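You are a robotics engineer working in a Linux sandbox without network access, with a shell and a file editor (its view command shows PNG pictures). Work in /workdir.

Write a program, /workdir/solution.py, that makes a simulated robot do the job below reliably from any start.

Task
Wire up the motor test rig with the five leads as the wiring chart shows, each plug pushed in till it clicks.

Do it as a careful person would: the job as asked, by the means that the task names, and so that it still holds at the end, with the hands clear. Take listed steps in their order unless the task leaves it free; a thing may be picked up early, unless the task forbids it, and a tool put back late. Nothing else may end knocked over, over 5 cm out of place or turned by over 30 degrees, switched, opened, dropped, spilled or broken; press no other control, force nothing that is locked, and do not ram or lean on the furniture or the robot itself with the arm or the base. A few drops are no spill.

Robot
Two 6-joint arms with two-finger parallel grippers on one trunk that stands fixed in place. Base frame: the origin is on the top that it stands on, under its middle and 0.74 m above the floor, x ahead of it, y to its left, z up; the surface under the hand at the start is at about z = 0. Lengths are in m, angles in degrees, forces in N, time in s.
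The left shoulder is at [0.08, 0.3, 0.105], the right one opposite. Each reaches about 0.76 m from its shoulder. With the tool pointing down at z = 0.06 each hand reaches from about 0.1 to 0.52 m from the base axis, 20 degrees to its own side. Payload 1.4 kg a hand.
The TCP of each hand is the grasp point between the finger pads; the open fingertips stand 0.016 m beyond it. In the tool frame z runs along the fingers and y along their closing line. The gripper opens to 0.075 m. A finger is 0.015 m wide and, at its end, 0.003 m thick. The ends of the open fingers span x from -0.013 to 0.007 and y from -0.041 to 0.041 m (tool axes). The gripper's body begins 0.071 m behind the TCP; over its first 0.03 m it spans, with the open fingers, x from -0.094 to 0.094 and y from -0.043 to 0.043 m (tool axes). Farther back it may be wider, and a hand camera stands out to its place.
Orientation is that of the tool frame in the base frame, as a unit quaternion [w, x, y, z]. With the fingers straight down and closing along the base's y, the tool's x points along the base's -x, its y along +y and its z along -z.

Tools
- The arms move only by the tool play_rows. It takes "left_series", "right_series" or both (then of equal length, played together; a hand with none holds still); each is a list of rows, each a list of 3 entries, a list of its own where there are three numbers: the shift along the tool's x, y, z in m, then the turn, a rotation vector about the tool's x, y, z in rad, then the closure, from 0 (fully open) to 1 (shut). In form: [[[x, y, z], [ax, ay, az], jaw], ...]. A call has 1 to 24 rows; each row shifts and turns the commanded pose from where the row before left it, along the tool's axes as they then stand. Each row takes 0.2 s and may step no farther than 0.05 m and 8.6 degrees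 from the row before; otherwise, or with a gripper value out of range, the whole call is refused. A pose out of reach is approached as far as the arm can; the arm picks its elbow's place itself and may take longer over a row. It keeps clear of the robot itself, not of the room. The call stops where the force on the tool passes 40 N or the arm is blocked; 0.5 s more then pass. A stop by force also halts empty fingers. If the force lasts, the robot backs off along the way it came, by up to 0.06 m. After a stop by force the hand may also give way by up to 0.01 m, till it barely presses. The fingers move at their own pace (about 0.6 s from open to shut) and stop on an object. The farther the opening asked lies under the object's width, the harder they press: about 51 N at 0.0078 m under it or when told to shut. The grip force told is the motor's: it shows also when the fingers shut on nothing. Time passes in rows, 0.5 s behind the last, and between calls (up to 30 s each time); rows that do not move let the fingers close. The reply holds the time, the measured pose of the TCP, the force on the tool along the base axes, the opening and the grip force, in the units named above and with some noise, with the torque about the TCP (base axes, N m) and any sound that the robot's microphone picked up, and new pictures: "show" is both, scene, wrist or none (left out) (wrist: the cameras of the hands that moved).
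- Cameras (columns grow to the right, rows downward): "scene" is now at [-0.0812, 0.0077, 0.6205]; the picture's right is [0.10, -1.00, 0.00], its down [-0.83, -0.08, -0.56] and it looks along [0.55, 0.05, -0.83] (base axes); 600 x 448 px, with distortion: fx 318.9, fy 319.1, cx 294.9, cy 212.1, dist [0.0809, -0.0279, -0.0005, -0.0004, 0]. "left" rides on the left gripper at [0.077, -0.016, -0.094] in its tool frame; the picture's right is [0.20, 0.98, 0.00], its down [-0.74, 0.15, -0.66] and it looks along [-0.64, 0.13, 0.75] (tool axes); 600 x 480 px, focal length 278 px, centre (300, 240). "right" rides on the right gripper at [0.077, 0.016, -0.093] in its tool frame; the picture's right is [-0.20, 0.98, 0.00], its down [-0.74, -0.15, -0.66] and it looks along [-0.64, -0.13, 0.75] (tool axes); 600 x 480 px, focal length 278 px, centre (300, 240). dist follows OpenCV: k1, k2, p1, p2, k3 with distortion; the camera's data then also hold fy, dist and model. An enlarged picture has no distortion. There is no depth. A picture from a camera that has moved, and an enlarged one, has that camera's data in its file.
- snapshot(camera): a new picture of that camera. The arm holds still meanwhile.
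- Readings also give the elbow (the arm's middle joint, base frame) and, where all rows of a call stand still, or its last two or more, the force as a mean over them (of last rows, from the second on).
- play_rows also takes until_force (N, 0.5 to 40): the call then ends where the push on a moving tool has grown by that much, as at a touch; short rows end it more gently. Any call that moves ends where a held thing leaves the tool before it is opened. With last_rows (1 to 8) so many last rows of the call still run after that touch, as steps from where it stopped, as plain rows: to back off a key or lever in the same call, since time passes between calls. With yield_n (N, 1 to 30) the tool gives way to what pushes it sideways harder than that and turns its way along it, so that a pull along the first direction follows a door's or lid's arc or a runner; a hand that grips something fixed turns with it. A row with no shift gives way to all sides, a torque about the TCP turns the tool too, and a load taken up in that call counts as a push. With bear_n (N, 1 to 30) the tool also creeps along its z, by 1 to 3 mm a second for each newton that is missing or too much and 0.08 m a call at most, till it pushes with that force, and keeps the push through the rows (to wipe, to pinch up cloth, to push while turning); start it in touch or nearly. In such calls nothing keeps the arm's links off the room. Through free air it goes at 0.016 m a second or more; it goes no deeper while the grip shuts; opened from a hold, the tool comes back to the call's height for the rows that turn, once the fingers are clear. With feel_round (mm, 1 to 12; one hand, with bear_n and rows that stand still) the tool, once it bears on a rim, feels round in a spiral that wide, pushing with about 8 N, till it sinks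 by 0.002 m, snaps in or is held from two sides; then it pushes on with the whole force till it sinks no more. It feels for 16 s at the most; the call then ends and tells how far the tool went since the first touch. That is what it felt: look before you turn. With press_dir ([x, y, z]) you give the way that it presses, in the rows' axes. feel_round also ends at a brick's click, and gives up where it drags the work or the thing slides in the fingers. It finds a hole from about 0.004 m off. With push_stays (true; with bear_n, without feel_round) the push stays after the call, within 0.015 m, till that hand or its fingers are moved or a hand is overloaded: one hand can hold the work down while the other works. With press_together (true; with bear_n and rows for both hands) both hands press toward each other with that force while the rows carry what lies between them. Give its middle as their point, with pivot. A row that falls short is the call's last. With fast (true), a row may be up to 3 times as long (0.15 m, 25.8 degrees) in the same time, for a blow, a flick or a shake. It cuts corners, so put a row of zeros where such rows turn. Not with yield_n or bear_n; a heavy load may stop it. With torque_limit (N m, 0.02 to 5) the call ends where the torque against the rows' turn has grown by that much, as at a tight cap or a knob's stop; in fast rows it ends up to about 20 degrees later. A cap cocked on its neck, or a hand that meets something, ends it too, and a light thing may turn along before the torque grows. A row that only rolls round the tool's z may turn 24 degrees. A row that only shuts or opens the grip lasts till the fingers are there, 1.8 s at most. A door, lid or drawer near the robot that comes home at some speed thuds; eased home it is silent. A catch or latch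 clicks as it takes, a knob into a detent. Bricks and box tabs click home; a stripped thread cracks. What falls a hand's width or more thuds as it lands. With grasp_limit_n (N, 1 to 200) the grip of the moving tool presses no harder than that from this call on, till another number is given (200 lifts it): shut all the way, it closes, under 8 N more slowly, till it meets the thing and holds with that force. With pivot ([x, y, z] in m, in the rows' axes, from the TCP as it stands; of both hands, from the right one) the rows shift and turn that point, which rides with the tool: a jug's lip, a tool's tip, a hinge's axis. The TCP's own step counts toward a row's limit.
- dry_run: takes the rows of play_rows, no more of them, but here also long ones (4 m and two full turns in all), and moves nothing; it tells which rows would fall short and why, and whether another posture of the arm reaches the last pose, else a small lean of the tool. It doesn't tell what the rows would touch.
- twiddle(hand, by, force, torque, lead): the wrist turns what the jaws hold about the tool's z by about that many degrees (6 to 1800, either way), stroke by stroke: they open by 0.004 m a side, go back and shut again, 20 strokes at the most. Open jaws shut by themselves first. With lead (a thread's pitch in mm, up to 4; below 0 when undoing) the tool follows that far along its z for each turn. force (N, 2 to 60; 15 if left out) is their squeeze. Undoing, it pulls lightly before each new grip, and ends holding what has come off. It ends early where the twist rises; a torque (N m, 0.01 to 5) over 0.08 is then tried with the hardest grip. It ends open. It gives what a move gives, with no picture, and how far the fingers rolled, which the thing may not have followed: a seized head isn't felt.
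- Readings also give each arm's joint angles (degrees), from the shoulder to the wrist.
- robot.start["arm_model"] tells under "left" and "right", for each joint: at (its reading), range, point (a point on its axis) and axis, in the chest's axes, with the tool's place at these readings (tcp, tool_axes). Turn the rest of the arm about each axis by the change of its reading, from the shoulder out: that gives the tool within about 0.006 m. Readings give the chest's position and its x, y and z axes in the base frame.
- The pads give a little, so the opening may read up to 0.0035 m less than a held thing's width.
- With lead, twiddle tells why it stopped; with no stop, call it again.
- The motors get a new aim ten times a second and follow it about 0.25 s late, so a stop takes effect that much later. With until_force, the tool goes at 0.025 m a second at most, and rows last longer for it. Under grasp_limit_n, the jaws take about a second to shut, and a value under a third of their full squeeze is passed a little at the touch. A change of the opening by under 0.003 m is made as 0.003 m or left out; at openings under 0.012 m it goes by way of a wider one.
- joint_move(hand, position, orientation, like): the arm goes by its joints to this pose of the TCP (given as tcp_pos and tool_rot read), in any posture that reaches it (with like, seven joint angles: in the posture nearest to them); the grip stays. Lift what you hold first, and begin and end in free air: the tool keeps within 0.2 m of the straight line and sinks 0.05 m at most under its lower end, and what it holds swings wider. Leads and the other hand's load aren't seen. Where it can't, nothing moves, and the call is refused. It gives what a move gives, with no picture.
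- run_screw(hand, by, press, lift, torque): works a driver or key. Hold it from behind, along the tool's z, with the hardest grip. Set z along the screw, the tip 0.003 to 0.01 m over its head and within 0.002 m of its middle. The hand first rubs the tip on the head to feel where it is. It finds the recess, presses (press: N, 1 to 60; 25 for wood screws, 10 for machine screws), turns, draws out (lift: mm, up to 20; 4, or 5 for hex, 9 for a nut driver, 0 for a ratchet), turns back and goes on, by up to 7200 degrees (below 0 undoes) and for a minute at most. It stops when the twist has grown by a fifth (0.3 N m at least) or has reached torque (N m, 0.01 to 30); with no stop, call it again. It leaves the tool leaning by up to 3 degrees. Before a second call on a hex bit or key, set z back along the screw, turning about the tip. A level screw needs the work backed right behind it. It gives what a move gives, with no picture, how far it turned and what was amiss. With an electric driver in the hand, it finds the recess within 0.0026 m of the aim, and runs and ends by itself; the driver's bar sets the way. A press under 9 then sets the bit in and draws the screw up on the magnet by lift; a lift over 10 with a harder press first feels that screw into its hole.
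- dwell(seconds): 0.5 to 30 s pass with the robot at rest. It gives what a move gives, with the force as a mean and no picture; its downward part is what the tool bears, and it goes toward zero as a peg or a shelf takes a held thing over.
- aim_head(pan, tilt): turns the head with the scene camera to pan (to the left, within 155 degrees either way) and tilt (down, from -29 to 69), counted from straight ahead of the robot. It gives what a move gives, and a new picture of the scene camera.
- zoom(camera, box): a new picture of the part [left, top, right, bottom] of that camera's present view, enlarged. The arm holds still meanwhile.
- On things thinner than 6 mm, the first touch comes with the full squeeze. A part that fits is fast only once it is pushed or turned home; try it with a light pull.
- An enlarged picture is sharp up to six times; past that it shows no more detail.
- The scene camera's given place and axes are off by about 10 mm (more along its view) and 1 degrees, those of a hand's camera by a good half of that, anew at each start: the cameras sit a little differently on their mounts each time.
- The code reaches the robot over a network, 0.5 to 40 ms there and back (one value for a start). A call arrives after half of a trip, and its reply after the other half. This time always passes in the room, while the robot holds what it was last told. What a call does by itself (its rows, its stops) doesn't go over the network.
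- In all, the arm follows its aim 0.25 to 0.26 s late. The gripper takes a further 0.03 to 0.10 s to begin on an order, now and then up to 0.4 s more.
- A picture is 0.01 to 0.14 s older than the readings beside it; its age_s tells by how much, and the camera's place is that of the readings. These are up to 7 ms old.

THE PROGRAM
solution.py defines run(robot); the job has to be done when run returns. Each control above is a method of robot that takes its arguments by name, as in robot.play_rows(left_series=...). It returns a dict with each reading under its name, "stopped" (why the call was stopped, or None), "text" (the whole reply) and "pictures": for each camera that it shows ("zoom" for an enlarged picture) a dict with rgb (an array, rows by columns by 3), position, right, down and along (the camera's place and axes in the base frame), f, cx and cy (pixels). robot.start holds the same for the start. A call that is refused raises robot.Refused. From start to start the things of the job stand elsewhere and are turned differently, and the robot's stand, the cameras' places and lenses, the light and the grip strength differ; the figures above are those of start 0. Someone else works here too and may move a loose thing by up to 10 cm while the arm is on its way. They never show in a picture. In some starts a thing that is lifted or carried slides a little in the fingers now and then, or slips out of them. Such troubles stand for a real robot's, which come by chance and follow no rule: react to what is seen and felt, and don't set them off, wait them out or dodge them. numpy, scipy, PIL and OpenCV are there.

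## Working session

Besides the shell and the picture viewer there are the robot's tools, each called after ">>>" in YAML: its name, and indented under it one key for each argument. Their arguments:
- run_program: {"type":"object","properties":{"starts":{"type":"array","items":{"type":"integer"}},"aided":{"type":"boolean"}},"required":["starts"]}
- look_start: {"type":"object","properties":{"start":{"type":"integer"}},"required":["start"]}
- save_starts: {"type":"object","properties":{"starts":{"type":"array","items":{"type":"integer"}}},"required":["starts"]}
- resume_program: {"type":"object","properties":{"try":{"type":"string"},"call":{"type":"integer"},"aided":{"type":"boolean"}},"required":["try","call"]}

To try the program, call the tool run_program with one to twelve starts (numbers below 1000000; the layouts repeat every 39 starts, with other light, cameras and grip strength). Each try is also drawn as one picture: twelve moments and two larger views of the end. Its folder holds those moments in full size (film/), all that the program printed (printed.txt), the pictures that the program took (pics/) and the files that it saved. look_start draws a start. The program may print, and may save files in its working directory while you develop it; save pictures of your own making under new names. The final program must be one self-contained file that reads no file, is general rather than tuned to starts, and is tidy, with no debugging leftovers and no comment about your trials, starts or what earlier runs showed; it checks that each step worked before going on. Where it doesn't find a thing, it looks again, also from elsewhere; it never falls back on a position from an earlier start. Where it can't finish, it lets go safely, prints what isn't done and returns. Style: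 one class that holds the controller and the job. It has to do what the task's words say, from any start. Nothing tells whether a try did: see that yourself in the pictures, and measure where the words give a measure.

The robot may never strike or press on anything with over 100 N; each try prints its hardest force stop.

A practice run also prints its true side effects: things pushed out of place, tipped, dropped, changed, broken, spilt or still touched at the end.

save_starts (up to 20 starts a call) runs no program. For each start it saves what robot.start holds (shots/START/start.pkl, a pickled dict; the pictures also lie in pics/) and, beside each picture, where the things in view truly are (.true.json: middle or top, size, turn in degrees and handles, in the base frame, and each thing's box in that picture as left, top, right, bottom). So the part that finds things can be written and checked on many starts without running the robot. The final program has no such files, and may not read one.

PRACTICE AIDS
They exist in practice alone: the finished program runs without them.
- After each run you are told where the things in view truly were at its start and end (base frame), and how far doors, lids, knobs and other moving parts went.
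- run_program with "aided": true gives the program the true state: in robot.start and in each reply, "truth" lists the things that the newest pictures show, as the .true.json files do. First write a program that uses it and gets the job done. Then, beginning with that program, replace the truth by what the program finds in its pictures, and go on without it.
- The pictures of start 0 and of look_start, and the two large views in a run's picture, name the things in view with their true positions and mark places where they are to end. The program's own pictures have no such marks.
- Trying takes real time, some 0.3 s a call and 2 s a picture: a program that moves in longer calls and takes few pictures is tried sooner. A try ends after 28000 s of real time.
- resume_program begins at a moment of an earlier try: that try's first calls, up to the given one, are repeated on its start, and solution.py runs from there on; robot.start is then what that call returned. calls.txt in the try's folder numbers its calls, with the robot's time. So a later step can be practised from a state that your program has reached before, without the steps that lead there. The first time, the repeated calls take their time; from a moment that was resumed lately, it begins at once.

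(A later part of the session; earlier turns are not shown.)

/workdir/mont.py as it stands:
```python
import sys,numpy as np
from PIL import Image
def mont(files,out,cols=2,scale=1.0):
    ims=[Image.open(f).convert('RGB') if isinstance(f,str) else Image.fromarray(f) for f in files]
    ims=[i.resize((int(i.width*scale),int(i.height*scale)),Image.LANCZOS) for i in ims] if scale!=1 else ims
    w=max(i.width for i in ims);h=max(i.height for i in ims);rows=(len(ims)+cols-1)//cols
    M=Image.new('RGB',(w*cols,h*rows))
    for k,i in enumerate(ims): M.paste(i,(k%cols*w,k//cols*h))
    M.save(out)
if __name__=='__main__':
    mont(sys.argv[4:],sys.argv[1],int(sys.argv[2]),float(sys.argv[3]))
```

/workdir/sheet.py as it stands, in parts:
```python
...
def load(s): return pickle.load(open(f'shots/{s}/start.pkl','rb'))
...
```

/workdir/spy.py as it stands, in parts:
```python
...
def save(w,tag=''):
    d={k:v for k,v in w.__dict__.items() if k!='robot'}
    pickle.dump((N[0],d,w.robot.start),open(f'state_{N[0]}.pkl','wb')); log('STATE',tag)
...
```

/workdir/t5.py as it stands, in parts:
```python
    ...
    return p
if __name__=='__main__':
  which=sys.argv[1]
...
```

```bash
cd /workdir && cat part2.py
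```

```text
class Wiring:
    """The controller of both arms, and the job."""

    def __init__(self, robot):
        self.robot = robot
        self.arms = [Record(name=name, side=side, chain=make_chain(robot.start, name), jaw=0.0, rig=None,
                            correction=np.eye(4), white=None, held=None, sag=np.zeros(6), lag=LAG) for name, side in (("left", 1), ("right", -1))]
        self.take_readings(robot.start)
        for arm in self.arms:
            arm.aim = arm.tool
            arm.mount = inverse(arm.tool) @ make_view(robot.start["pictures"][arm.name], arm.white).camera
        self.rig, self.labels, self.seated = None, [], set()

    # Readings and moves

    def take_readings(self, reply):
        for arm in self.arms:
            w, x, y, z = reply[arm.name + "_tool_rot"]
            arm.tool = pose(Rotation.from_quat([x, y, z, w]).as_matrix(), reply[arm.name + "_tcp_pos"])
            arm.joints, _ = joints_for(arm.chain, arm.tool, np.array(reply[arm.name + "_joint angles"])[JOINTS] * DEG)
            arm.force = np.array(reply[arm.name + "_wrist_force"])
            arm.opening = reply[arm.name + "_grip_width"]
        self.clicked = any(sound in reply["text"].partition("heard:")[2] for sound in ("snap", "click"))

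    def play(self, arm, aims, step=0.04):
        """Leads the arm's aim through these poses in straight lines."""
        rows = []
        for aim in aims:
            change = inverse(arm.aim) @ aim
            spin = turn_of(change[:3, :3])
            count = int(max(np.linalg.norm(change[:3, 3]) / step, np.linalg.norm(spin) / (8 * DEG))) + 1
            rows += [[(turn(spin * k / count).T @ change[:3, 3] / count).tolist(), (spin / count).tolist(), arm.jaw]
                     for k in range(count)]
            arm.aim = aim
        for first in range(0, len(rows), 24):
            reply = self.robot.play_rows(**{arm.name + "_series": rows[first:first + 24]})
            self.take_readings(reply)
            if reply["stopped"] or "out of reach" in reply["text"]:
                arm.aim = arm.tool
                raise Setback(f"the {arm.name} arm was stopped: {reply['stopped'] or 'out of reach'}")

    def go(self, arm, *path, step=0.04):
        """Moves along a path and eases into its end, aiming beyond it by as much as each joint lags."""
        joints = arm.joints
        for tool in path:
            before, (joints, _) = joints, joints_for(arm.chain, tool, joints)
        way, old = joints - before, arm.joints
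        sense = np.tanh(way / (0.15 * DEG))
        aim = joints + arm.sag + sense * arm.lag
        length = np.linalg.norm(twist(forward(arm.chain, before)[0], path[-1]) * (1, 1, 1, 0.2, 0.2, 0.2))
        shares = [left / length for left in np.array([24, 12, 5, 1.5]) * MM if left < length] + [0]
        self.play(arm, [*path[:-1], *(forward(arm.chain, aim - share * way)[0] for share in shares)], step)
        if np.linalg.norm(arm.force) < 4:
            moved = (abs(way) > 0.4 * DEG) & (abs(arm.joints - old) > 0.2 * DEG)
            short = np.clip(joints - arm.joints, -DEG, DEG) * moved
            arm.sag = arm.sag + 0.45 * short
            arm.lag = np.clip(arm.lag + 0.2 * sense * short, 0.4 * LAG, 1.8 * LAG)

    def set_opening(self, arm, opening):
        arm.jaw = float(1 - opening / FULL_OPENING)
        self.play(arm, [arm.aim] * 3)

    def reset_aim(self, arm, tool):
        """Goes to a pose in free air by the joints, after which the arm's aim is known again."""
        x, y, z, w = Rotation.from_matrix(tool[:3, :3]).as_quat().tolist()
        self.take_readings(self.robot.joint_move(hand=arm.name, position=tool[:3, 3].tolist(), orientation=[w, x, y, z]))
        arm.aim = tool

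    def park(self, arm):
        home = hand_pose((0.27, arm.side * 0.47, 0.2), arm.side * 30 * DEG, 25 * DEG)
        if np.linalg.norm(arm.tool[:3, 3] - home[:3, 3]) > 0.03:
            self.go(arm, shift(max(0.15 - arm.tool[2, 3], 0) * UP) @ arm.tool, home)

    # Looking

    def zoom(self, camera, uv, power, size):
        half = np.array(size) / power / 2
        uv = np.clip(uv, half, size - half)
        return self.robot.zoom(camera=camera, box=np.concatenate([uv - half, uv + half]).tolist())["pictures"]["zoom"]

    def look(self, arm, point, power):
        """A view from the hand's camera, enlarged about a point of the base frame."""
        lens = self.robot.start["pictures"][arm.name]
        cam = apply(inverse(arm.tool @ arm.mount), point)
        uv = cam[:2] / max(cam[2], 0.01) * lens["f"] + (lens["cx"], lens["cy"])
        picture = self.zoom(arm.name, uv, power, lens["rgb"].shape[1::-1])
        view = make_view(picture, arm.white, arm.correction)
        view.tool, view.opening = view.camera @ inverse(arm.mount), arm.opening
        return view

    def overlook(self, point, power):
        """A view from the head's camera, enlarged about a point of the base frame."""
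        picture = self.zoom("scene", pixels(self.scene, np.eye(4), point), power, self.scene.rgb.shape[1::-1])
        return make_view(picture, self.scene.white)

    def calibrate_camera(self, arm):
        """Finds how the hand's camera sits, from where it shows the open fingers' ends."""
        views = []
        for k in range(6):
            self.go(arm, hand_pose((0.25 - 0.012 * k, arm.side * (0.27 - 0.035 * (k % 3)), 0.13), 0, 5 * DEG))
            views.append(self.look(arm, apply(arm.tool, HEEL - 10 * MM * UP), 2))
            arm.white = views[-1].white = find_white(views[0].rgb[:200])
            tips = find_fingertips(views[-2:]) if k else None
            if tips is None:
                continue
            view = views[-2]
            ends = HEEL + np.array([[-0.3, -1.5, -0.3], [-0.3, 1.5, -0.3]]) * MM + np.outer((-0.5, 0.5), view.opening * LEFT)
            marks = point_marks(view, ends, tips, np.full(2, 4.0), np.zeros(2))
            eye, sigma = arm.mount[:3, 3], np.array([8 * MM] * 3 + [0.5 * DEG] * 3)
            delta = solve_pose([marks], view.tool, eye, sigma, np.zeros(6), 100)
            if (abs(delta) < 3.5 * sigma).all():
                mount = inverse(nudged(np.eye(4), eye, delta)) @ arm.mount
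                arm.correction, arm.mount = inverse(arm.mount) @ mount, mount
                return
        raise Setback(f"the {arm.name} camera does not show the fingers")

    def find_rig(self):
        """Finds the boxes with the head's camera and learns their labels."""
        sigma = np.array([0.06, 0.06, 0.012, 0.02, 0.02, 0.1])
        ahead = [self.overlook((0.39, y, 0.03), 3) for y in (0.17, -0.02, -0.2)]
        guesses = sorted(itertools.product((0.39, 0.33, 0.45), np.arange(-0.15, 0.26, 0.05)),
                         key=lambda g: np.hypot(3 * (g[0] - 0.39), g[1] - 0.06))
        for x, y in guesses:
            fit = fit_rig(ahead, shift((x, y, 0)), [], SOCKETS, np.zeros(3), sigma, 0.045)
            if len(fit.rims) >= 7:
                break
        else:
            raise Setback("the rig is not in sight")
        views = [self.overlook(apply(fit.pose, on_face(y, SOCKET_Z)), 6) for y in (0.112, 0.0, -0.105, -0.2)]
        self.rig = refine_rig(views, fit.pose, [], SOCKETS, np.zeros(3), sigma, np.zeros(6)).pose
        self.labels = learn_labels(views, self.rig)
        for arm in self.arms:
            arm.rig = shift(-self.rig[2, 3] * UP) @ levelled(self.rig)

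    def open_sockets(self):
        return [socket for socket in SOCKETS if socket not in self.seated]

    def track_rig(self, arm, socket, power, doubt, reach):
        """Corrects where the rig stands in an arm's readings, which are off by an amount that varies."""
        view = self.look(arm, apply(arm.rig @ seat_of(socket), (0, 0, -5 * MM)), power)
        sigma = np.repeat(doubt, 3) * np.repeat((MM, DEG), 3)
        fit = fit_rig([view], arm.rig, self.labels, self.open_sockets(), seat_of(socket)[:3, 3], sigma, reach)
        if len(fit.rims) + len(fit.labels) < (2 if reach > 0.02 else 1):
            raise Setback(f"the {arm.name} camera does not show {socket}")
        arm.rig = fit.pose

    def survey(self, colour):
        """The loose plugs of one colour that the head's camera shows, as poses in the rig's frame."""
        found = []
        for y in (0.17, -0.03, -0.25):
            view = self.overlook(apply(self.rig, (-0.1, y, 0)), 2.6)
            for score, plug in spot_plugs(view, self.rig, colour, (-0.1, y), (0.2, 0.22)):
                fit = fit_plug(view, plug, colour, (3, 3, 2, 3, 3, 10), (3, 2, 1.5, 1))
                if score > 0.7 and fit.agree > 0.45:
                    found.append((score + fit.agree, inverse(self.rig) @ fit.pose))
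        plugs = []
        for _, plug in sorted(found, key=lambda f: -f[0]):
            middle = apply(plug, -12 * MM * AHEAD)
            if clearance(middle[None], BOXES) > 0 and middle[0] < 0.06:
                if all(np.linalg.norm(middle - apply(other, -12 * MM * AHEAD)) > 0.012 for other in plugs):
                    plugs.append(plug)
        return plugs

    # Planning

    def obstacles(self):
        plugs = [apply(seat_of(s), plug_for(s).body * [[-1.4, -0.5, -0.5], [0, 0.5, 0.5]]) for s in self.seated]
        return np.array([*BOXES, *MOTOR, *plugs])

    def room(self, tool, opening):
        """How far the hand stays from the boxes and the seated plugs, at a pose in the rig's frame."""
        return clearance(apply(tool, hand_points(opening)), self.obstacles())

    def reaches(self, arm, tools):
        """Whether an arm gets through these poses of the rig's frame, with some travel left in each joint."""
        path = [arm.aim] + [arm.rig @ tool for tool in tools]
        if min(slack(arm.chain, tool) for tool in path[1:]) < 5 * DEG:
            return False
        changes = [inverse(a) @ b for a, b in zip(path, path[1:])]
        rows = [[change[:3, 3].tolist(), turn_of(change[:3, :3]).tolist(), arm.jaw] for change in changes]
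        return "short" not in self.robot.dry_run(**{arm.name + "_series": rows})["text"]

    def can_take(self, arm, plug, colour, grip):
        tool = levelled(plug) @ grip
        behind = levelled(plug) @ shift(-12 * MM * AHEAD) @ grip
        return (self.room(tool, PLUGS[colour].body[1] + 14 * MM) > 5 * MM
                and self.reaches(arm, [shift(0.13 * UP) @ tool, shift(0.06 * UP) @ behind, behind]))

    def choose_end(self, colour, plugs):
        """The plug to take next and its socket: left goes to left, and no plug passes its lead's other one."""
        sockets = [s for s in self.open_sockets() if SOCKETS[s][1] == colour]
        if len(sockets) == 1 or len(plugs) == 1:
            return plugs[0], min(sockets, key=lambda s: abs(SOCKETS[s][0] - plugs[0][1, 3]))
        left, right = sorted(plugs[:2], key=lambda plug: -apply(plug, -0.03 * AHEAD)[1])
        spans = SOCKETS[sockets[0]][0] - right[1, 3], left[1, 3] - SOCKETS[sockets[1]][0]
        first = min((0, 1), key=lambda k: spans[k] if spans[k] > 0.015 else 1 - spans[k])
        return (left, right)[first], sockets[first]

    def arms_for(self, y):
        return sorted(self.arms, key=lambda arm: -arm.side * apply(self.rig, y * LEFT)[1])

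    # Fetching a plug

    def sight_plug(self, arm, plug, colour, reach):
        """Finds a lying plug with the hand's camera, within reach of where it is expected."""
        view = self.look(arm, apply(plug, -12 * MM * AHEAD), 2.5)
        bench = shift(-PLUGS[colour].body[2] / 2 * UP) @ levelled(plug)
        spots = [spot for _, spot in spot_plugs(view, bench, colour, (-0.012, 0), (reach + 0.03, reach + 0.03))
                 if np.linalg.norm(twist(spot, plug)[:2]) < reach and spot[:3, 0] @ plug[:3, 0] > 0.7]
        fits = [fit_plug(view, spot, colour, (6, 6, 6, 8, 6, 12), (4, 3, 2, 1.5, 1, 0.7)) for spot in spots]
        if not fits or max(fit.agree for fit in fits) < 0.5:
            raise Setback(f"the {colour} plug is not where it was")
        return upright(max(fits, key=lambda fit: fit.agree).pose, colour)

    def follow_plug(self, arm, plug, colour):
        view = self.look(arm, apply(plug, -12 * MM * AHEAD), 4)
        fit = best_fit(view, plug, colour, (4, 4, 4, 3, 3, 4))
        if fit.agree < 0.45:
            raise Setback(f"the {colour} plug is not where it was")
        return upright(fit.pose, colour)

    def fetch(self, arm, plug, colour, grip):
        """Takes a plug, whose pose in the rig's frame is known roughly, and lifts it off the bench."""
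        plug = arm.rig @ levelled(plug)
        arm.jaw = float(1 - (PLUGS[colour].body[1] + 14 * MM) / FULL_OPENING)
        self.go(arm, shift(0.13 * UP) @ plug @ grip, shift(0.06 * UP) @ plug @ grip)
        plug = self.sight_plug(arm, plug, colour, 0.035)
        self.go(arm, shift(0.014 * UP) @ plug @ grip)
        plug = self.follow_plug(arm, plug, colour)
        self.go(arm, shift(0.5 * MM * UP) @ plug @ grip, step=0.01)
        plug = self.follow_plug(arm, plug, colour)
        self.set_opening(arm, 0)
        if abs(arm.opening + 1.5 * MM - PLUGS[colour].body[1]) > 2 * MM:
            raise Setback(f"the fingers did not close on the {colour} plug")
        arm.held = Record(colour=colour, pose=inverse(arm.tool) @ plug, deeper=np.zeros(3))
        back = max(apply(inverse(arm.rig) @ plug, nose_of(colour))[0] + 0.055, 0) * -arm.rig[:3, 0]
        self.go(arm, shift(back + 0.012 * UP) @ arm.tool, shift(back + 0.05 * UP) @ arm.tool, step=0.025)

    def check_hold(self, arm):
        """Measures how the plug sits between the fingers."""
        held = arm.held
        view = self.look(arm, apply(arm.tool @ held.pose, -14 * MM * AHEAD), 4.5)
        axis = unit(held.pose[:3, 0] * (1, 0, 1))
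        start = pose(np.array([axis, LEFT, np.cross(axis, LEFT)]).T, (held.pose[:3, 3] - held.deeper) * (1, 0, 1))
        fit = best_fit(view, view.tool @ start, held.colour, (3, 0.5, 3, 0.7, 4, 0.7))
        if fit.agree < 0.5:
            raise Setback(f"the {held.colour} plug is not seen between the fingers")
        held.pose = shift(held.deeper) @ inverse(view.tool) @ fit.pose

    def deepen(self, arm, by):
        """Takes the held plug to be farther along the camera's line of sight, on which pictures tell little."""
        ray = unit(apply(arm.held.pose, nose_of(arm.held.colour)) - arm.mount[:3, 3])
        arm.held.deeper = arm.held.deeper + by * ray
        arm.held.pose = shift(by * ray) @ arm.held.pose

    def lay_down(self, arm, place):
        """Lays the held plug on the bench at a pose of the rig's frame, and lets go."""
        tool = arm.rig @ place @ inverse(arm.held.pose)
        self.go(arm, shift(0.04 * UP) @ tool, shift(2 * MM * UP) @ tool, step=0.03)
        self.let_go(arm)

    def let_go(self, arm):
        self.set_opening(arm, arm.opening + 13 * MM)
        arm.held = None
        self.go(arm, shift(0.035 * UP - 0.008 * arm.rig[:3, 0]) @ arm.tool)

    def relocate(self, plug, colour, socket):
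        """Lays a plug that cannot go to its socket in one grip where it can."""
        y = plug[1, 3] + np.clip(SOCKETS[socket][0] - plug[1, 3], -0.07, 0.07)
        turns = sorted(np.arange(-4, 5) * 25 * DEG, key=abs)
        for yaw, backward, tilt in itertools.product(turns, (False, True), np.array([30, 20, 10, 0]) * DEG):
            grip = grip_pose(colour, tilt, backward)
            place = pose(turn(yaw * UP), (-0.065, y, PLUGS[colour].body[2] / 2))
            for arm in self.arms_for(plug[1, 3]):
                if self.can_take(arm, place, colour, grip) and self.can_take(arm, plug, colour, grip):
                    self.fetch(arm, plug, colour, grip)
                    return self.lay_down(arm, place)
        raise Setback(f"no arm can take the {colour} plug")

    # Plugging in

    def tool_for(self, arm, socket, tip):
        """The tool's pose that holds the plug straight, with its tip at this offset from the socket's mouth."""
        return arm.rig @ seat_of(socket) @ shift(tip - nose_of(arm.held.colour)) @ inverse(arm.held.pose)

    def tip_of(self, arm, socket):
        return apply(inverse(arm.rig @ seat_of(socket)) @ arm.tool @ arm.held.pose, nose_of(arm.held.colour))

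    def bear(self, arm, steps):
        """Plays steps (tool pose, force at the tip, way that the tip is to go), the last two in the rig's axes.

        The joints are springs, so each is aimed beyond its place by what it needs to give that force.
        """
        tool, jacobian = forward(arm.chain, arm.joints)
        lever = tool[:3, :3] @ apply(arm.held.pose, nose_of(arm.held.colour))
        at_tip = arm.rig[:3, :3].T @ (jacobian[:3] + np.cross(jacobian[3:].T, lever).T)
        per_way = np.linalg.inv(np.vstack([at_tip, jacobian[3:]]))[:, :3]
        joints, aims = arm.joints, []
        for tool, force, way in steps:
            before, (joints, _) = joints, joints_for(arm.chain, tool, joints)
            sense = np.tanh((joints - before + per_way @ unit(way) * MM) / (0.1 * DEG))
            aims.append(forward(arm.chain, joints + arm.sag + sense * arm.lag + force @ at_tip / STIFFNESS)[0])
        self.play(arm, aims)

    def touch(self, arm, socket, spot):
        """Sets the nose lightly on the box's face at a spot, and returns where it came to rest."""
        self.go(arm, self.tool_for(arm, socket, spot - 17 * MM * AHEAD))
        self.track_rig(arm, socket, 2, (4, 0.7), 0.012)
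        self.check_hold(arm)
        if self.room(inverse(arm.rig) @ self.tool_for(arm, socket, nose_of(arm.held.colour)), arm.opening) < MM:
            raise Setback(f"the {arm.held.colour} plug sits too far back in the fingers")
        self.go(arm, self.tool_for(arm, socket, spot - 7 * MM * AHEAD))
        self.track_rig(arm, socket, 2, (2, 0.7), 0.008)
        self.bear(arm, [(self.tool_for(arm, socket, spot + x * MM * AHEAD), force * AHEAD, AHEAD)
                        for x, force in ((-3, 0), (-1, 0), (0, 0), (0.5, 1), (0.5, 2), (0.5, 2))])
        self.track_rig(arm, socket, 2, (2, 0.7), 0.008)
        self.deepen(arm, np.clip(-self.tip_of(arm, socket)[0], -4 * MM, 4 * MM))
        return self.tip_of(arm, socket)

    def enter(self, arm, socket, spot):
        """Brings the nose into the socket's mouth, aiming anew by what it missed."""
        trim = np.zeros(3)
        for _ in range(5):
            miss = (self.touch(arm, socket, spot + trim) - spot) * (0, 1, 1)
            if np.linalg.norm(miss) < 1.6 * MM:
                return True
            trim -= 0.4 * np.clip(miss, -3 * MM, 3 * MM)
            self.back_out(arm)
        return False

    def push(self, arm, socket):
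        """Pushes straight on, ever harder, till the plug clicks. Gives up if the nose is not in the hole."""
        anchor, axis, last = self.tool_for(arm, socket, np.zeros(3)), arm.rig[:3, 0], 3
        start = apply(anchor @ arm.held.pose, nose_of(arm.held.colour))
        for force in (11, 17, 22, 27, 31, 35):
            depth = (apply(arm.tool @ arm.held.pose, nose_of(arm.held.colour)) - start) @ axis
            tool = shift(axis * (depth + MM)) @ anchor
            self.bear(arm, [(tool, f * AHEAD, AHEAD) for f in (*np.linspace(last, force, 4)[1:], force)])
            last = force
            if self.clicked:
                return True
            self.track_rig(arm, socket, 2, (3, 0.7), 0.008)
            tip = self.tip_of(arm, socket)
            if tip[0] < (force - 14) * 0.15 * MM or np.hypot(*tip[1:]) > 3 * MM:
                break
        return False

    def relax(self, arm):
        self.play(arm, [forward(arm.chain, arm.joints + arm.sag)[0]] * 2)

    def back_out(self, arm):
        tool, axis = arm.tool, arm.rig[:3, 0]
        self.bear(arm, [(shift(-k * MM * axis) @ tool, 0 * AHEAD, -AHEAD) for k in (0, 0, 2, 5, 9, 14, 20, 26)])

    def plug_in(self, arm, socket):
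        self.check_hold(arm)
        self.go(arm, shift(0.015 * UP) @ arm.tool, self.tool_for(arm, socket, np.array([-0.05, 0, 0.035])),
                self.tool_for(arm, socket, np.array([-0.042, 0, 0.015])))
        self.track_rig(arm, socket, 1.3, (15, 3), 0.04)
        for spot in np.array([(0, 0, 0.5), (0, 0, 1.5), (0, 0, -0.7), (0, 0, 0.5)]) * MM:
            if self.enter(arm, socket, spot):
                if self.push(arm, socket):
                    self.seated.add(socket)
                    self.relax(arm)
                    return self.let_go(arm)
                self.back_out(arm)
        raise Setback(f"the {arm.held.colour} plug does not go into {socket}")

    # The job

    def prepare(self):
        for arm in self.arms:
            self.reset_aim(arm, hand_pose((0.3, arm.side * 0.29, 0.15), 0, 5 * DEG))
            self.calibrate_camera(arm)
            self.park(arm)
        picture = self.robot.aim_head(pan=0, tilt=57)["pictures"]["scene"]
        self.scene = make_view(picture, find_white(picture["rgb"][220:340, 160:440]))
        self.find_rig()
        for arm, socket in zip(self.arms, ("tester A", "tester SENSOR")):
            self.go(arm, arm.rig @ seat_of(socket) @ hand_pose((-0.08, 0, 0.07), 0, 20 * DEG))
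            self.track_rig(arm, socket, 1.3, (15, 3), 0.045)
            self.park(arm)

    def wire_next(self):
        """Does the next step: one plug goes to its socket, or to a better place on the bench."""
        colour = next(c for c in ORDER if any(SOCKETS[s][1] == c for s in self.open_sockets()))
        plugs = self.survey(colour)
        if not plugs:
            raise Setback(f"no {colour} plug is in sight")
        plug, socket = self.choose_end(colour, plugs)
        grip = grip_pose(colour)
        for arm in self.arms_for((plug[1, 3] + SOCKETS[socket][0]) / 2):
            way_in = [seat_of(socket) @ shift(offset) @ grip for offset in ((-0.06, 0, 0.035), (0, 0, 0))]
            if self.can_take(arm, plug, colour, grip) and self.reaches(arm, way_in):
                self.fetch(arm, plug, colour, grip)
                return self.plug_in(arm, socket)
        self.relocate(plug, colour, socket)

    def recover(self, arm):
        """Lays down what the hand still holds, and takes the hand out of the way."""
        if arm.held and arm.opening > 4 * MM:
            plug = inverse(arm.rig) @ arm.tool @ arm.held.pose
            if plug[0, 3] > -0.025:
                self.back_out(arm)
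            place = levelled(plug)
            place[:3, 3] = min(plug[0, 3], -0.06), plug[1, 3], PLUGS[arm.held.colour].body[2] / 2
            self.go(arm, shift(min(place[0, 3] - plug[0, 3] + 0.01, 0) * arm.rig[:3, 0]) @ arm.tool)
            self.lay_down(arm, place)
        elif arm.tool[2, 3] < 0.1:
            self.let_go(arm)
        arm.held = None
        self.park(arm)
        self.reset_aim(arm, arm.tool)

    def run(self):
        self.prepare()
        for _ in range(14):
            if not self.open_sockets():
                break
            try:
                self.wire_next()
                for arm in self.arms:
                    self.park(arm)
            except Setback as setback:
                print(setback)
                for arm in self.arms:
                    self.recover(arm)
        if self.open_sockets():
            print("not plugged in:", ", ".join(self.open_sockets()))


def best_fit(view, start, colour, sigma):
    """Fits a plug from a few guesses round the expected pose, till one is well confirmed."""
    best = None
    for offset in np.array([(0, 0, 0), (3, 0, 1), (-3, 0, -1), (0, 0, 2), (0, 0, -2), (0, 2, 0), (0, -2, 0)]) * MM:
        fit = fit_plug(view, start @ shift(offset), colour, sigma, (2.5, 2, 1.5, 1, 0.7, 0.5))
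        best = fit if best is None or fit.agree > best.agree else best
        if best.agree > 0.9:
            break
    return best


def upright(plug, colour):
    """A plug's pose with its y level (a round one) or its z upward (a flat one), which looks the same."""
    if PLUGS[colour] is ROUND:
        across = unit(np.cross(UP, plug[:3, 0]))
        return pose(np.array([plug[:3, 0], across, np.cross(plug[:3, 0], across)]).T, plug[:3, 3])
    return plug if plug[2, 2] > 0 else plug @ pose(turn(np.pi * AHEAD))
```

```bash
cd /workdir && cat spy.py full.py
```

```text
"""dev only: logs what job.py does"""
import sys,glob,pickle,functools,time,os
import numpy as np, cv2
from PIL import Image
import job
from job import *
np.set_printoptions(precision=1,suppress=True,linewidth=220)
_f=open('dev.txt','w'); N=[0]; PIC=[0]
def log(*a): print(f'{N[0]:4d}',*a,file=_f,flush=True)
def eul(T): return Rotation.from_matrix(T[:3,:3]).as_euler('xyz',degrees=True)
def show(T): return f'{T[:3,3]*1e3}{eul(T)}'
class Spy:
    def __init__(s,robot): s._r=robot; s.start=robot.start; s.Refused=robot.Refused; s.last=robot.start
    def __getattr__(s,name):
        def call(**k):
            o=getattr(s._r,name)(**k); N[0]+=1
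            if 'left_tcp_pos' in o: s.last=o
            known=('every row','left hand would','right hand would','time:','left_','right_','chest','head','left joints','right joints','taken','stops so far')
            extra=[l for l in o['text'].split('\n') if not l.startswith(known) and 'times; it has' not in l and l]
            if extra: log('   #',extra)
            return o
        return call
def wrap(owner,name,after):
    fn=getattr(owner,name)
    @functools.wraps(fn)
    def w(*a,**k):
        r=fn(*a,**k); after(r,*a,**k); return r
    setattr(owner,name,w)
def keep(tag,im):
    os.makedirs('dbg',exist_ok=True); Image.fromarray(im).save(f'dbg/{N[0]:04d}_{tag}.jpg',quality=88)
def bright(view): return ((np.clip(view.rgb,0,255)/255)**0.7*255).astype(np.uint8).copy()
def dots(im,m,T):
    for p,w,q in zip(pixels(m.view,T,m.points),m.weight,m.found):
        p,q=(tuple(int(c) for c in np.clip(a,-1e3,2e3)*16) for a in (p,q))
        cv2.circle(im,p,14,(0,255,0) if w>0 else (255,0,255),-1,cv2.LINE_AA,4)
        if w>0: cv2.line(im,p,q,(0,255,255),1,cv2.LINE_AA,4)
def after_plug(r,view,start,colour,*a):
    if hasattr(view,'tool'):
        log('    plug',colour,'%.2f'%r.agree,show(r.pose),'in grip',show(grip_pose(colour)@inverse(view.tool)@r.pose))
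        im=bright(view)
        if r.marks: dots(im,r.marks,r.pose)
        keep('plug',im)
def after_rig(r,views,*a):
    if hasattr(views[0],'tool'):
        log('    rig',show(r.pose),'rims',''.join(sorted(s[0]+s.split()[1][0] for s in r.rims)),'labels',''.join(sorted(s[0]+s.split()[1][0] for s in r.labels)))
        im=bright(views[0])
        for m in r.edges+r.words: dots(im,m,r.pose)
        keep('rig',im)
wrap(job,'best_fit',after_plug); wrap(job,'fit_rig',after_rig)
wrap(Wiring,'calibrate_camera',lambda r,s,arm:log('mount',arm.name,arm.mount[:3,3]*1e3,turn_of(arm.correction[:3,:3])/DEG))
wrap(Wiring,'find_rig',lambda r,s:log('scene rig',show(s.rig)))
wrap(Wiring,'go',lambda r,s,arm,*p,**k:log('  go',arm.name,p[-1][:3,3]*1e3,'miss',twist(p[-1],arm.tool)*([1e3]*3+[57.3]*3),'F',arm.force,'w %.1f'%(arm.opening*1e3)))
def save(w,tag=''):
    d={k:v for k,v in w.__dict__.items() if k!='robot'}
    pickle.dump((N[0],d,w.robot.start),open(f'state_{N[0]}.pkl','wb')); log('STATE',tag)
def restore(robot,path):
    w=Wiring.__new__(Wiring); N[0],d,start=pickle.load(open('/workdir/runs/'+path,'rb')); w.__dict__.update(d)
    w.robot=Spy(robot); w.robot.start=start
    for a in w.arms:
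        if a.held and not hasattr(a.held,'deeper'): a.held.deeper=np.zeros(3)
    return w
def keep_view(r,s,arm,*a):
    os.makedirs('views',exist_ok=True)
    pickle.dump(dict(rgb=r.rgb.astype(np.uint8),f=r.f,centre=r.centre,camera=r.camera,tool=r.tool,opening=r.opening,held=arm.held,rig=arm.rig,arm=arm.name,white=r.white),open(f'views/{N[0]:04d}.pkl','wb'))
wrap(Wiring,'look',keep_view)
def load_view(path):
    d=pickle.load(open(path,'rb')); v=make_view(dict(rgb=d['rgb'],f=d['f'],cx=d['centre'][0]+.5,cy=d['centre'][1]+.5,position=d['camera'][:3,3],right=d['camera'][:3,0],down=d['camera'][:3,1],along=d['camera'][:3,2]),find_white(pickle.load(open([f for f in sorted(glob.glob(os.path.dirname(path)+'/*.pkl'))][0 if d['arm']=='left' else 2],'rb'))['rgb'][:200]) if d.get('white') is None else d['white'])
    v.tool,v.opening,v.held,v.rig,v.arm=d['tool'],d['opening'],d['held'],d['rig'],d['arm']; return v

def before(owner,name,fn0):
    fn=getattr(owner,name)
    @functools.wraps(fn)
    def w(*a,**k):
        fn0(*a,**k); return fn(*a,**k)
    setattr(owner,name,w)
def tiplog(tag):
    def f(r,s,arm,socket,*a):
        if arm.held:
            T=inverse(arm.rig@seat_of(socket))@arm.tool@arm.held.pose
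            log('   '+tag,socket,np.round(s.tip_of(arm,socket)*1e3,2).tolist(),eul(T),'F',arm.force)
    return f
wrap(Wiring,'track_rig',tiplog('tip'))
wrap(Wiring,'push',lambda r,s,arm,socket:(r and s.track_rig(arm,socket,2,(3,.7),0.008),log('PUSH',socket,r,'F',arm.force)))
wrap(Wiring,'survey',lambda r,s,c,*a:log('survey',c,[show(p) for p in r]))
wrap(Wiring,'sight_plug',lambda r,s,arm,plug,*a:log('   sight off',twist(plug,r)*([1e3]*3+[57.3]*3)))
before(Wiring,'fetch',lambda s,arm,plug,colour,grip:log('FETCH',arm.name,colour,show(plug),'grip',eul(grip)))
before(Wiring,'plug_in',lambda s,arm,socket:(log('PLUG IN',arm.name,socket),save(s)))
before(Wiring,'relocate',lambda s,plug,colour,socket:log('RELOCATE',colour,socket))
before(Wiring,'wire_next',lambda s:save(s))
job.print=lambda *a:log('PRINT',*a)
def keep_scene(r,s,*a): keep('scene',r.rgb.astype(np.uint8))
wrap(Wiring,'overlook',keep_scene)
def truth(w,*names):
    o=w.robot.snapshot(camera='scene'); o2=w.robot.snapshot(camera='left')
    seen=[]
    for r in (o,o2):
        T=r['truth']; T=T if isinstance(T,list) else sum(T.values(),[])
        for t in T:
            s=str({k:t[k] for k in t if k in('name','centre','size','yaw','tilt','foot_top_z','top','middle')})
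            if any(n in t['name'] for n in names) and s not in seen: seen.append(s); log('   TRUTH',s)

wrap(Wiring,'touch',lambda r,s,arm,socket,start:log('  TOUCH',np.round(start*1e3,1).tolist(),np.round(r*1e3,2).tolist(),'deeper %.1f'%(1e3*np.linalg.norm(arm.held.deeper)*np.sign(arm.held.deeper[2]))))
def where(w,arm,colour):
    r=w.robot.snapshot(camera=arm.name); T=r['truth']; T=T if isinstance(T,list) else sum(T.values(),[])
    c=[t for t in T if t['name']==colour+' plug']; p=apply(arm.tool@arm.held.pose,(-0.008,0,0))
    if not c: return None
    t=min(c,key=lambda t:np.linalg.norm(p-t['centre'])); return t['centre'],t['yaw'],t['tilt'],t['foot_top_z']
import sys; sys.path.insert(0,'/workdir')
from spy import *
def run(robot):
    w=Wiring(Spy(robot)); w.run(); print('seated',len(w.seated)); w.overlook(apply(w.rig,(-0.05,-0.04,0)),2.2)
```

```bash
cd /workdir && sed -n 322,382p part1.py; ls runs/034_start0 runs/034_start0/film; grep -E "FETCH|PLUG IN|PUSH|PRINT|heard|RELOC|STATE" runs/034_start0/dev.txt | cut -c1-220 | head -90
```

```text
    valid = (cv2.blur(inside.astype(np.float32), size) > 0.99) & (spread > 25)
    a, b = size[1] // 2, size[0] // 2
    return cv2.matchTemplate(patch, label.patch, cv2.TM_CCOEFF_NORMED) * valid[a:-a, b:-b]


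def peaks_of(score, least, size=21):
    rows, columns = np.nonzero((score > least) & (score == cv2.dilate(score, np.ones((size, size)))))
    return sorted(zip(score[rows, columns], rows, columns), reverse=True)


def landmark_candidates(view, rig, labels, rims, reach):
    """Spots on the front plane that look like a rim or a label: (model place, seen place, score), as y + iz."""
    found = []
    for label in labels:
        score = match_label(view, rig, label, reach) if label.coarse else None
        for value, row, column in peaks_of(score, 0.55)[:3] if score is not None else ():
            at = complex(label.y, LABEL_Z)
            found.append((at, at + complex(column - len(score) // 2, row - len(score) // 2) * TEXEL, value))
    step, middle = 0.4 * MM, complex(-0.035, SOCKET_Z)
    flat, inside = face_patch(view, rig, middle.real, middle.imag, (0.225 + reach, reach + 6 * MM), step)
    flat = cv2.GaussianBlur(flat, (0, 0), 0.7)
    valid = inside & (cv2.blur(flat ** 2, (21, 15)) - cv2.blur(flat, (21, 15)) ** 2 > 9)
    for plug in (ROUND, POWER, SENSOR):
        a, b = plug.rim
        best = np.zeros_like(flat)
        for sy, sz in ((1, 1), (0.9, 0.86), (1.1, 1.14)):
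            ny, nz = int((a + 3 * MM) / step), int((b + 2.6 * MM) / step)
            ty, tz = np.meshgrid(np.arange(-ny, ny + 1) * step / sy, np.arange(-nz, nz + 1) * step / sz)
            away = np.hypot(ty, tz) - a if plug is ROUND else np.maximum(abs(ty) - a, abs(tz) - b)
            template = np.exp(-0.5 * (away / (0.55 * MM)) ** 2) - 0.15 * (away < 0)
            score = cv2.matchTemplate(flat, template.astype(np.float32), cv2.TM_CCOEFF_NORMED)
            best = np.maximum(best, np.pad(score, ((nz, nz), (ny, ny))))
        for value, row, column in peaks_of(best * valid, 0.5)[:10]:
            seen = middle + complex(column - flat.shape[1] // 2, row - flat.shape[0] // 2) * step
            places = [complex(SOCKETS[s][0], SOCKET_Z) for s in rims if plug_for(s) is plug]
            found += [(at, seen, value) for at in places if abs(at - seen) < 1.4 * reach]
    return found


def match_landmarks(view, rig, labels, rims, reach):
    """The largest set of landmark candidates that fit the rig's layout together, as marks."""
    found = landmark_candidates(view, rig, labels, rims, reach)
    if len(found) < 2:
        return None
    model, seen, score = (np.array(column) for column in zip(*found))
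    best, chosen = 0.0, None
    for i, j in itertools.combinations(range(len(found)), 2):
        span = model[j] - model[i]
        if not 0 < abs(span) < 0.16:
            continue
        gain = (seen[j] - seen[i]) / span
        if not 0.8 < abs(gain) < 1.25 or abs(np.angle(gain)) > 10 * DEG:
            continue
        far = np.minimum(abs(model - model[i]), abs(model - model[j]))
        off = abs(seen[i] + gain * (model - model[i]) - seen) / np.minimum(2 * MM + 0.06 * far, 7 * MM)
        hit = off < 1
        total = ((score - 0.3) * (1 - 0.3 * off ** 2))[hit].sum() - 0.15 * (abs(seen[i] - model[i]) / reach) ** 2
        if total > best:
            best, chosen = total, hit
    if chosen is None:
        return None
runs/034_start0:
calls.txt
dbg
dev.txt
film
film.png
pics
printed.txt
solution.py
state_105.pkl
state_125.pkl
state_138.pkl
state_158.pkl
state_171.pkl
state_194.pkl
state_207.pkl
state_230.pkl
state_243.pkl
state_26.pkl
state_263.pkl
state_276.pkl
state_308.pkl
state_321.pkl
state_341.pkl
state_353.pkl
state_370.pkl
state_387.pkl
state_39.pkl
state_392.pkl
state_59.pkl
state_72.pkl
state_92.pkl
views

runs/034_start0/film:
00_0s.png
01_23s.png
02_43s.png
03_68s.png
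04_92s.png
05_111s.png
06_143s.png
07_171s.png
08_215s.png
09_269s.png
10_318s.png
11_388s.png
  26 STATE 
  31 FETCH left white [-33.  -32.    4.3][  1.9   0.8 -10.4] grip [180.  30. 180.]
  39 PLUG IN left tester SENSOR
  39 STATE 
  54    # ['heard: snap']
  55 PUSH tester SENSOR True F [-19.    0.6  -1.9]
  59 STATE 
  64 FETCH right white [-40.8 -77.9   4.9][-0.6  0.5 17. ] grip [180.  30. 180.]
  72 PLUG IN right motor SENSOR
  72 STATE 
  87    # ['heard: snap']
  88 PUSH motor SENSOR True F [-18.    0.9  -2.3]
  92 STATE 
  97 FETCH right blue [ -50.6 -188.9    5.6][-0.   0.4 22.6] grip [180.  30. 180.]
 105 PLUG IN right motor A
 105 STATE 
 120    # ['heard: snap']
 121 PUSH motor A True F [-17.9   2.1  -2.4]
 125 STATE 
 130 FETCH right blue [ -49.2 -122.4    6. ][ 0.  -0.1 18.1] grip [180.  30. 180.]
 138 PLUG IN right tester A
 138 STATE 
 153    # ['heard: snap']
 154 PUSH tester A True F [-18.6  -1.1  -2.9]
 158 STATE 
 163 FETCH right orange [-55.   22.2   6. ][-0.   0.7  3.4] grip [180.  30. 180.]
 171 PLUG IN right motor C
 171 STATE 
 186    # ['heard: snap', 'stops so far: 1', 'stopped in row 4 (right hand): the arm was blocked; the commanded pose is now the measured one']
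 186 PRINT the right arm was stopped: stopped in row 4 (right hand): the arm was blocked; the commanded pose is now the measured one
 188    # ['heard: pop', 'stops so far: 1']
 194 STATE 
 199 FETCH right orange [ -50.1 -242.3    5.8][ 0.   0.3 -6.8] grip [180.  30. 180.]
 207 PLUG IN right motor C
 207 STATE 
 222    # ['heard: snap', 'stops so far: 2', 'stopped in row 4 (right hand): the arm was blocked; the commanded pose is now the measured one']
 222 PRINT the right arm was stopped: stopped in row 4 (right hand): the arm was blocked; the commanded pose is now the measured one
 225    # ['heard: pop', 'stops so far: 2']
 230 STATE 
 235 FETCH right orange [ -50.1 -241.8    6.1][-0.   0.2 -5.4] grip [180.  30. 180.]
 243 PLUG IN right motor C
 243 STATE 
 258    # ['heard: snap', 'stops so far: 2']
 259 PUSH motor C True F [-17.3   0.4  -4. ]
 263 STATE 
 268 FETCH right orange [-125.2  -47.4    6.4][-0.  -0.2 67.5] grip [180.  30. 180.]
 276 PLUG IN right tester C
 276 STATE 
 290 PUSH tester C False F [-16.   -0.6   0.2]
 303    # ['heard: snap', 'stops so far: 2']
 304 PUSH tester C True F [-19.5  -0.1  -1.7]
 308 STATE 
 313 FETCH right red [ -44.2 -259.2    5.3][-0.   1.   8.2] grip [180.  30. 180.]
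 321 PLUG IN right tester B
 321 STATE 
 336    # ['heard: snap', 'stops so far: 2']
 337 PUSH tester B True F [-18.1  -0.1  -0.8]
 341 STATE 
 346 FETCH left red [ -85.4 -174.4    5.6][ -0.   -0.5 -48.1] grip [180.  30. 180.]
 348 PRINT the red plug is not where it was
 353 STATE 
 358 FETCH left red [ -85.1 -174.5    5.4][  0.    0.2 -47.6] grip [180.  30. 180.]
 365 PRINT the fingers did not close on the red plug
 370 STATE 
 375 FETCH left red [ -82.2 -176.4    5.5][ -0.    0.8 -53.4] grip [180.  30. 180.]
 382 PRINT the fingers did not close on the red plug
 387 STATE 
 390 PRINT no red plug is in sight
 392 STATE 
 395 PRINT no red plug is in sight
 397 PRINT not plugged in: supply OUTPUT, tester POWER, motor B
```

View /workdir/start0/pics/000_scene.png

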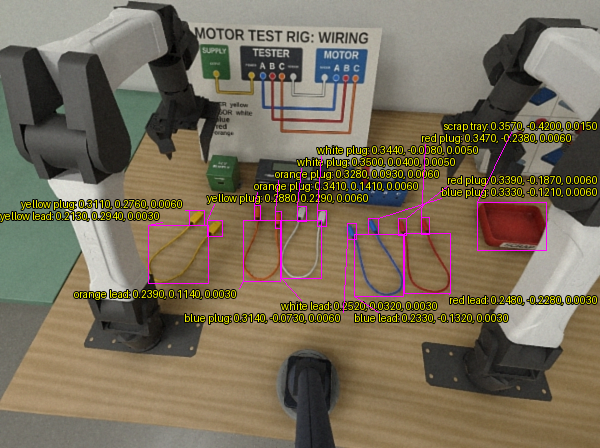

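```bash
cd /workdir && ls runs/034_start0/dbg | grep scene | tr '\n' ' '; python3 mont.py m.png 2 1 runs/034_start0/dbg/0160_scene.jpg runs/034_start0/dbg/0265_scene.jpg runs/034_start0/dbg/0310_scene.jpg runs/034_start0/dbg/0343_scene.jpg; cat lay.py
```

```text
0014_scene.jpg 0015_scene.jpg 0016_scene.jpg 0017_scene.jpg 0018_scene.jpg 0019_scene.jpg 0020_scene.jpg 0027_scene.jpg 0028_scene.jpg 0029_scene.jpg 0060_scene.jpg 0061_scene.jpg 0062_scene.jpg 0093_scene.jpg 0094_scene.jpg 0095_scene.jpg 0126_scene.jpg 0127_scene.jpg 0128_scene.jpg 0159_scene.jpg 0160_scene.jpg 0161_scene.jpg 0195_scene.jpg 0196_scene.jpg 0197_scene.jpg 0231_scene.jpg 0232_scene.jpg 0233_scene.jpg 0264_scene.jpg 0265_scene.jpg 0266_scene.jpg 0309_scene.jpg 0310_scene.jpg 0311_scene.jpg 0342_scene.jpg 0343_scene.jpg 0344_scene.jpg 0354_scene.jpg 0355_scene.jpg 0356_scene.jpg 0371_scene.jpg 0372_scene.jpg 0373_scene.jpg 0388_scene.jpg 0389_scene.jpg 0390_scene.jpg 0393_scene.jpg 0394_scene.jpg 0395_scene.jpg 0398_scene.jpg import sys; sys.path.insert(0,'/workdir')
from job import *
import pickle,json
out={}
for s in range(39):
    st=pickle.load(open(f'shots/{s}/start.pkl','rb')); P=st['pictures']['scene']
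    K=np.array([[P['f'],0,P['cx']],[0,P.get('fy',P['f']),P['cy']],[0,0,1.]])
    d=json.load(open(f'shots/{s}/pics/000_scene.true.json')); T=[v for v in d.values() if isinstance(v,list)][0]
    out[s]=[(t['name'].split()[0],t['centre'],t['yaw'],t['size']) for t in T if t['name'].endswith('plug')]
pickle.dump(out,open('tmp/lay.pkl','wb'))
for s in out: print(s,' '.join(f"{n[0]}({c[0]*1e3:.0f},{c[1]*1e3:.0f},{y+90:.0f})" for n,c,y,_ in out[s]))
```

View /workdir/m.png

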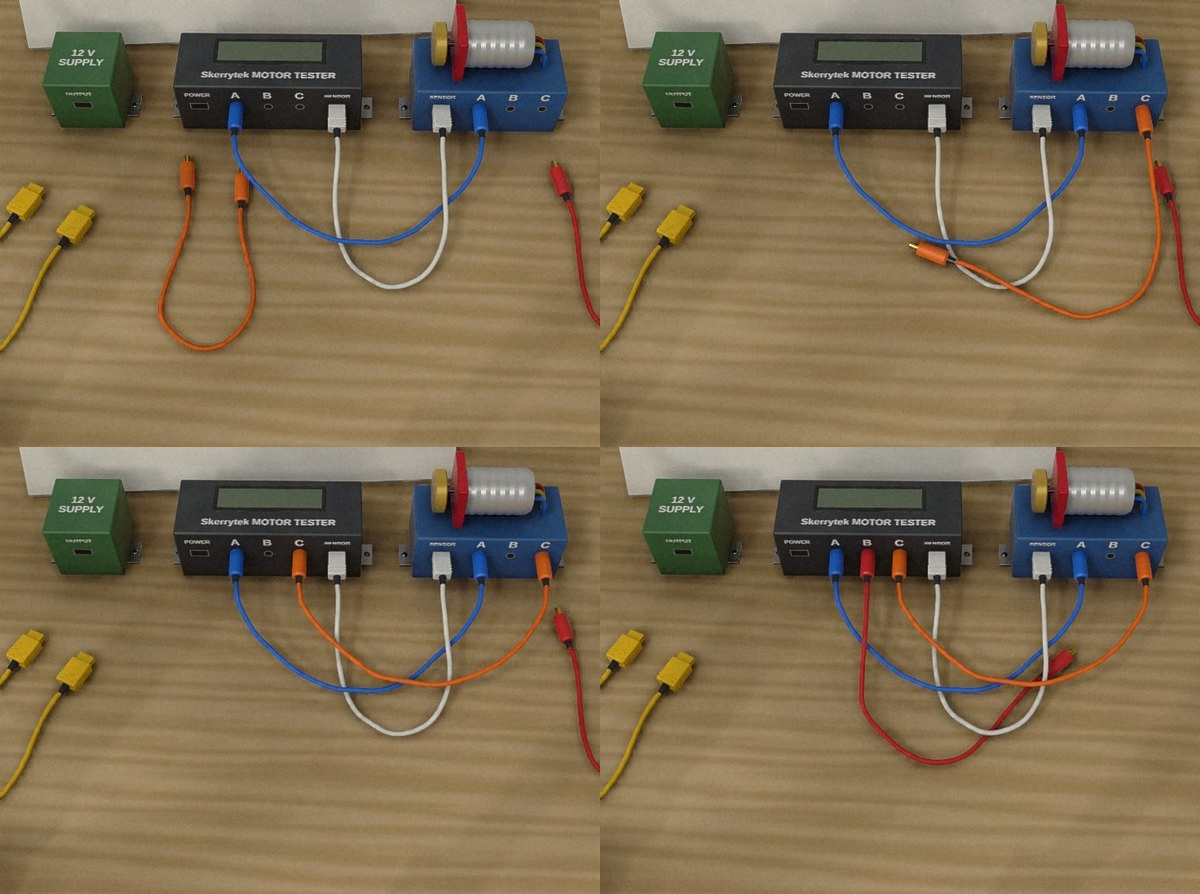

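```bash
cd /workdir && cat > top.py <<'E'
import sys; sys.path.insert(0,'/workdir')
from job import *
import pickle
from PIL import Image
def topview(s,step=0.0016):
    st=pickle.load(open(f'shots/{s}/start.pkl','rb')); P=st['pictures']['scene']
    K=np.array([[P['f'],0,P['cx']-.5],[0,P.get('fy',P['f']),P['cy']-.5],[0,0,1.]])
    R=np.array([P['right'],P['down'],P['along']])
    xs=np.arange(0.52,0.10,-step); ys=np.arange(0.48,-0.42,-step)
    Y,X=np.meshgrid(ys,xs); pts=np.stack([X,Y,0*X+0.004],-1).reshape(-1,3)
    cam=(pts-np.array(P['position']))@R.T
    uv,_=cv2.projectPoints(cam,np.zeros(3),np.zeros(3),K,np.array(P.get('dist',[0]*5),float))
    uv=uv.reshape(len(xs),len(ys),2).astype(np.float32)
    im=cv2.remap(P['rgb'],uv[...,0],uv[...,1],cv2.INTER_CUBIC)
    im=((im/255.)**0.75*255).astype(np.uint8)
    cv2.putText(im,str(s),(5,20),0,0.7,(255,255,255),2)
    return im
if __name__=='__main__':
    ims=[topview(int(s)) for s in sys.argv[1:]]
    while len(ims)%3: ims.append(0*ims[0])
    Image.fromarray(np.vstack([np.hstack(ims[i:i+3]) for i in range(0,len(ims),3)])).save('m.png')
E
python3 top.py $(seq 0 14) && cp m.png tmp/top0.png && python3 top.py $(seq 15 26) && cp m.png tmp/top1.png && python3 top.py $(seq 27 38) && cp m.png tmp/top2.png; ls tmp
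```

```text
a.png
b.png
dev.txt
lay.pkl
m.png
plug.pkl
rig.pkl
sheet0.png
sheet1.png
sheet2.png
sheet3.png
sheet4.png
sheet5.png
sheet6.png
top0.png
top1.png
top2.png
```

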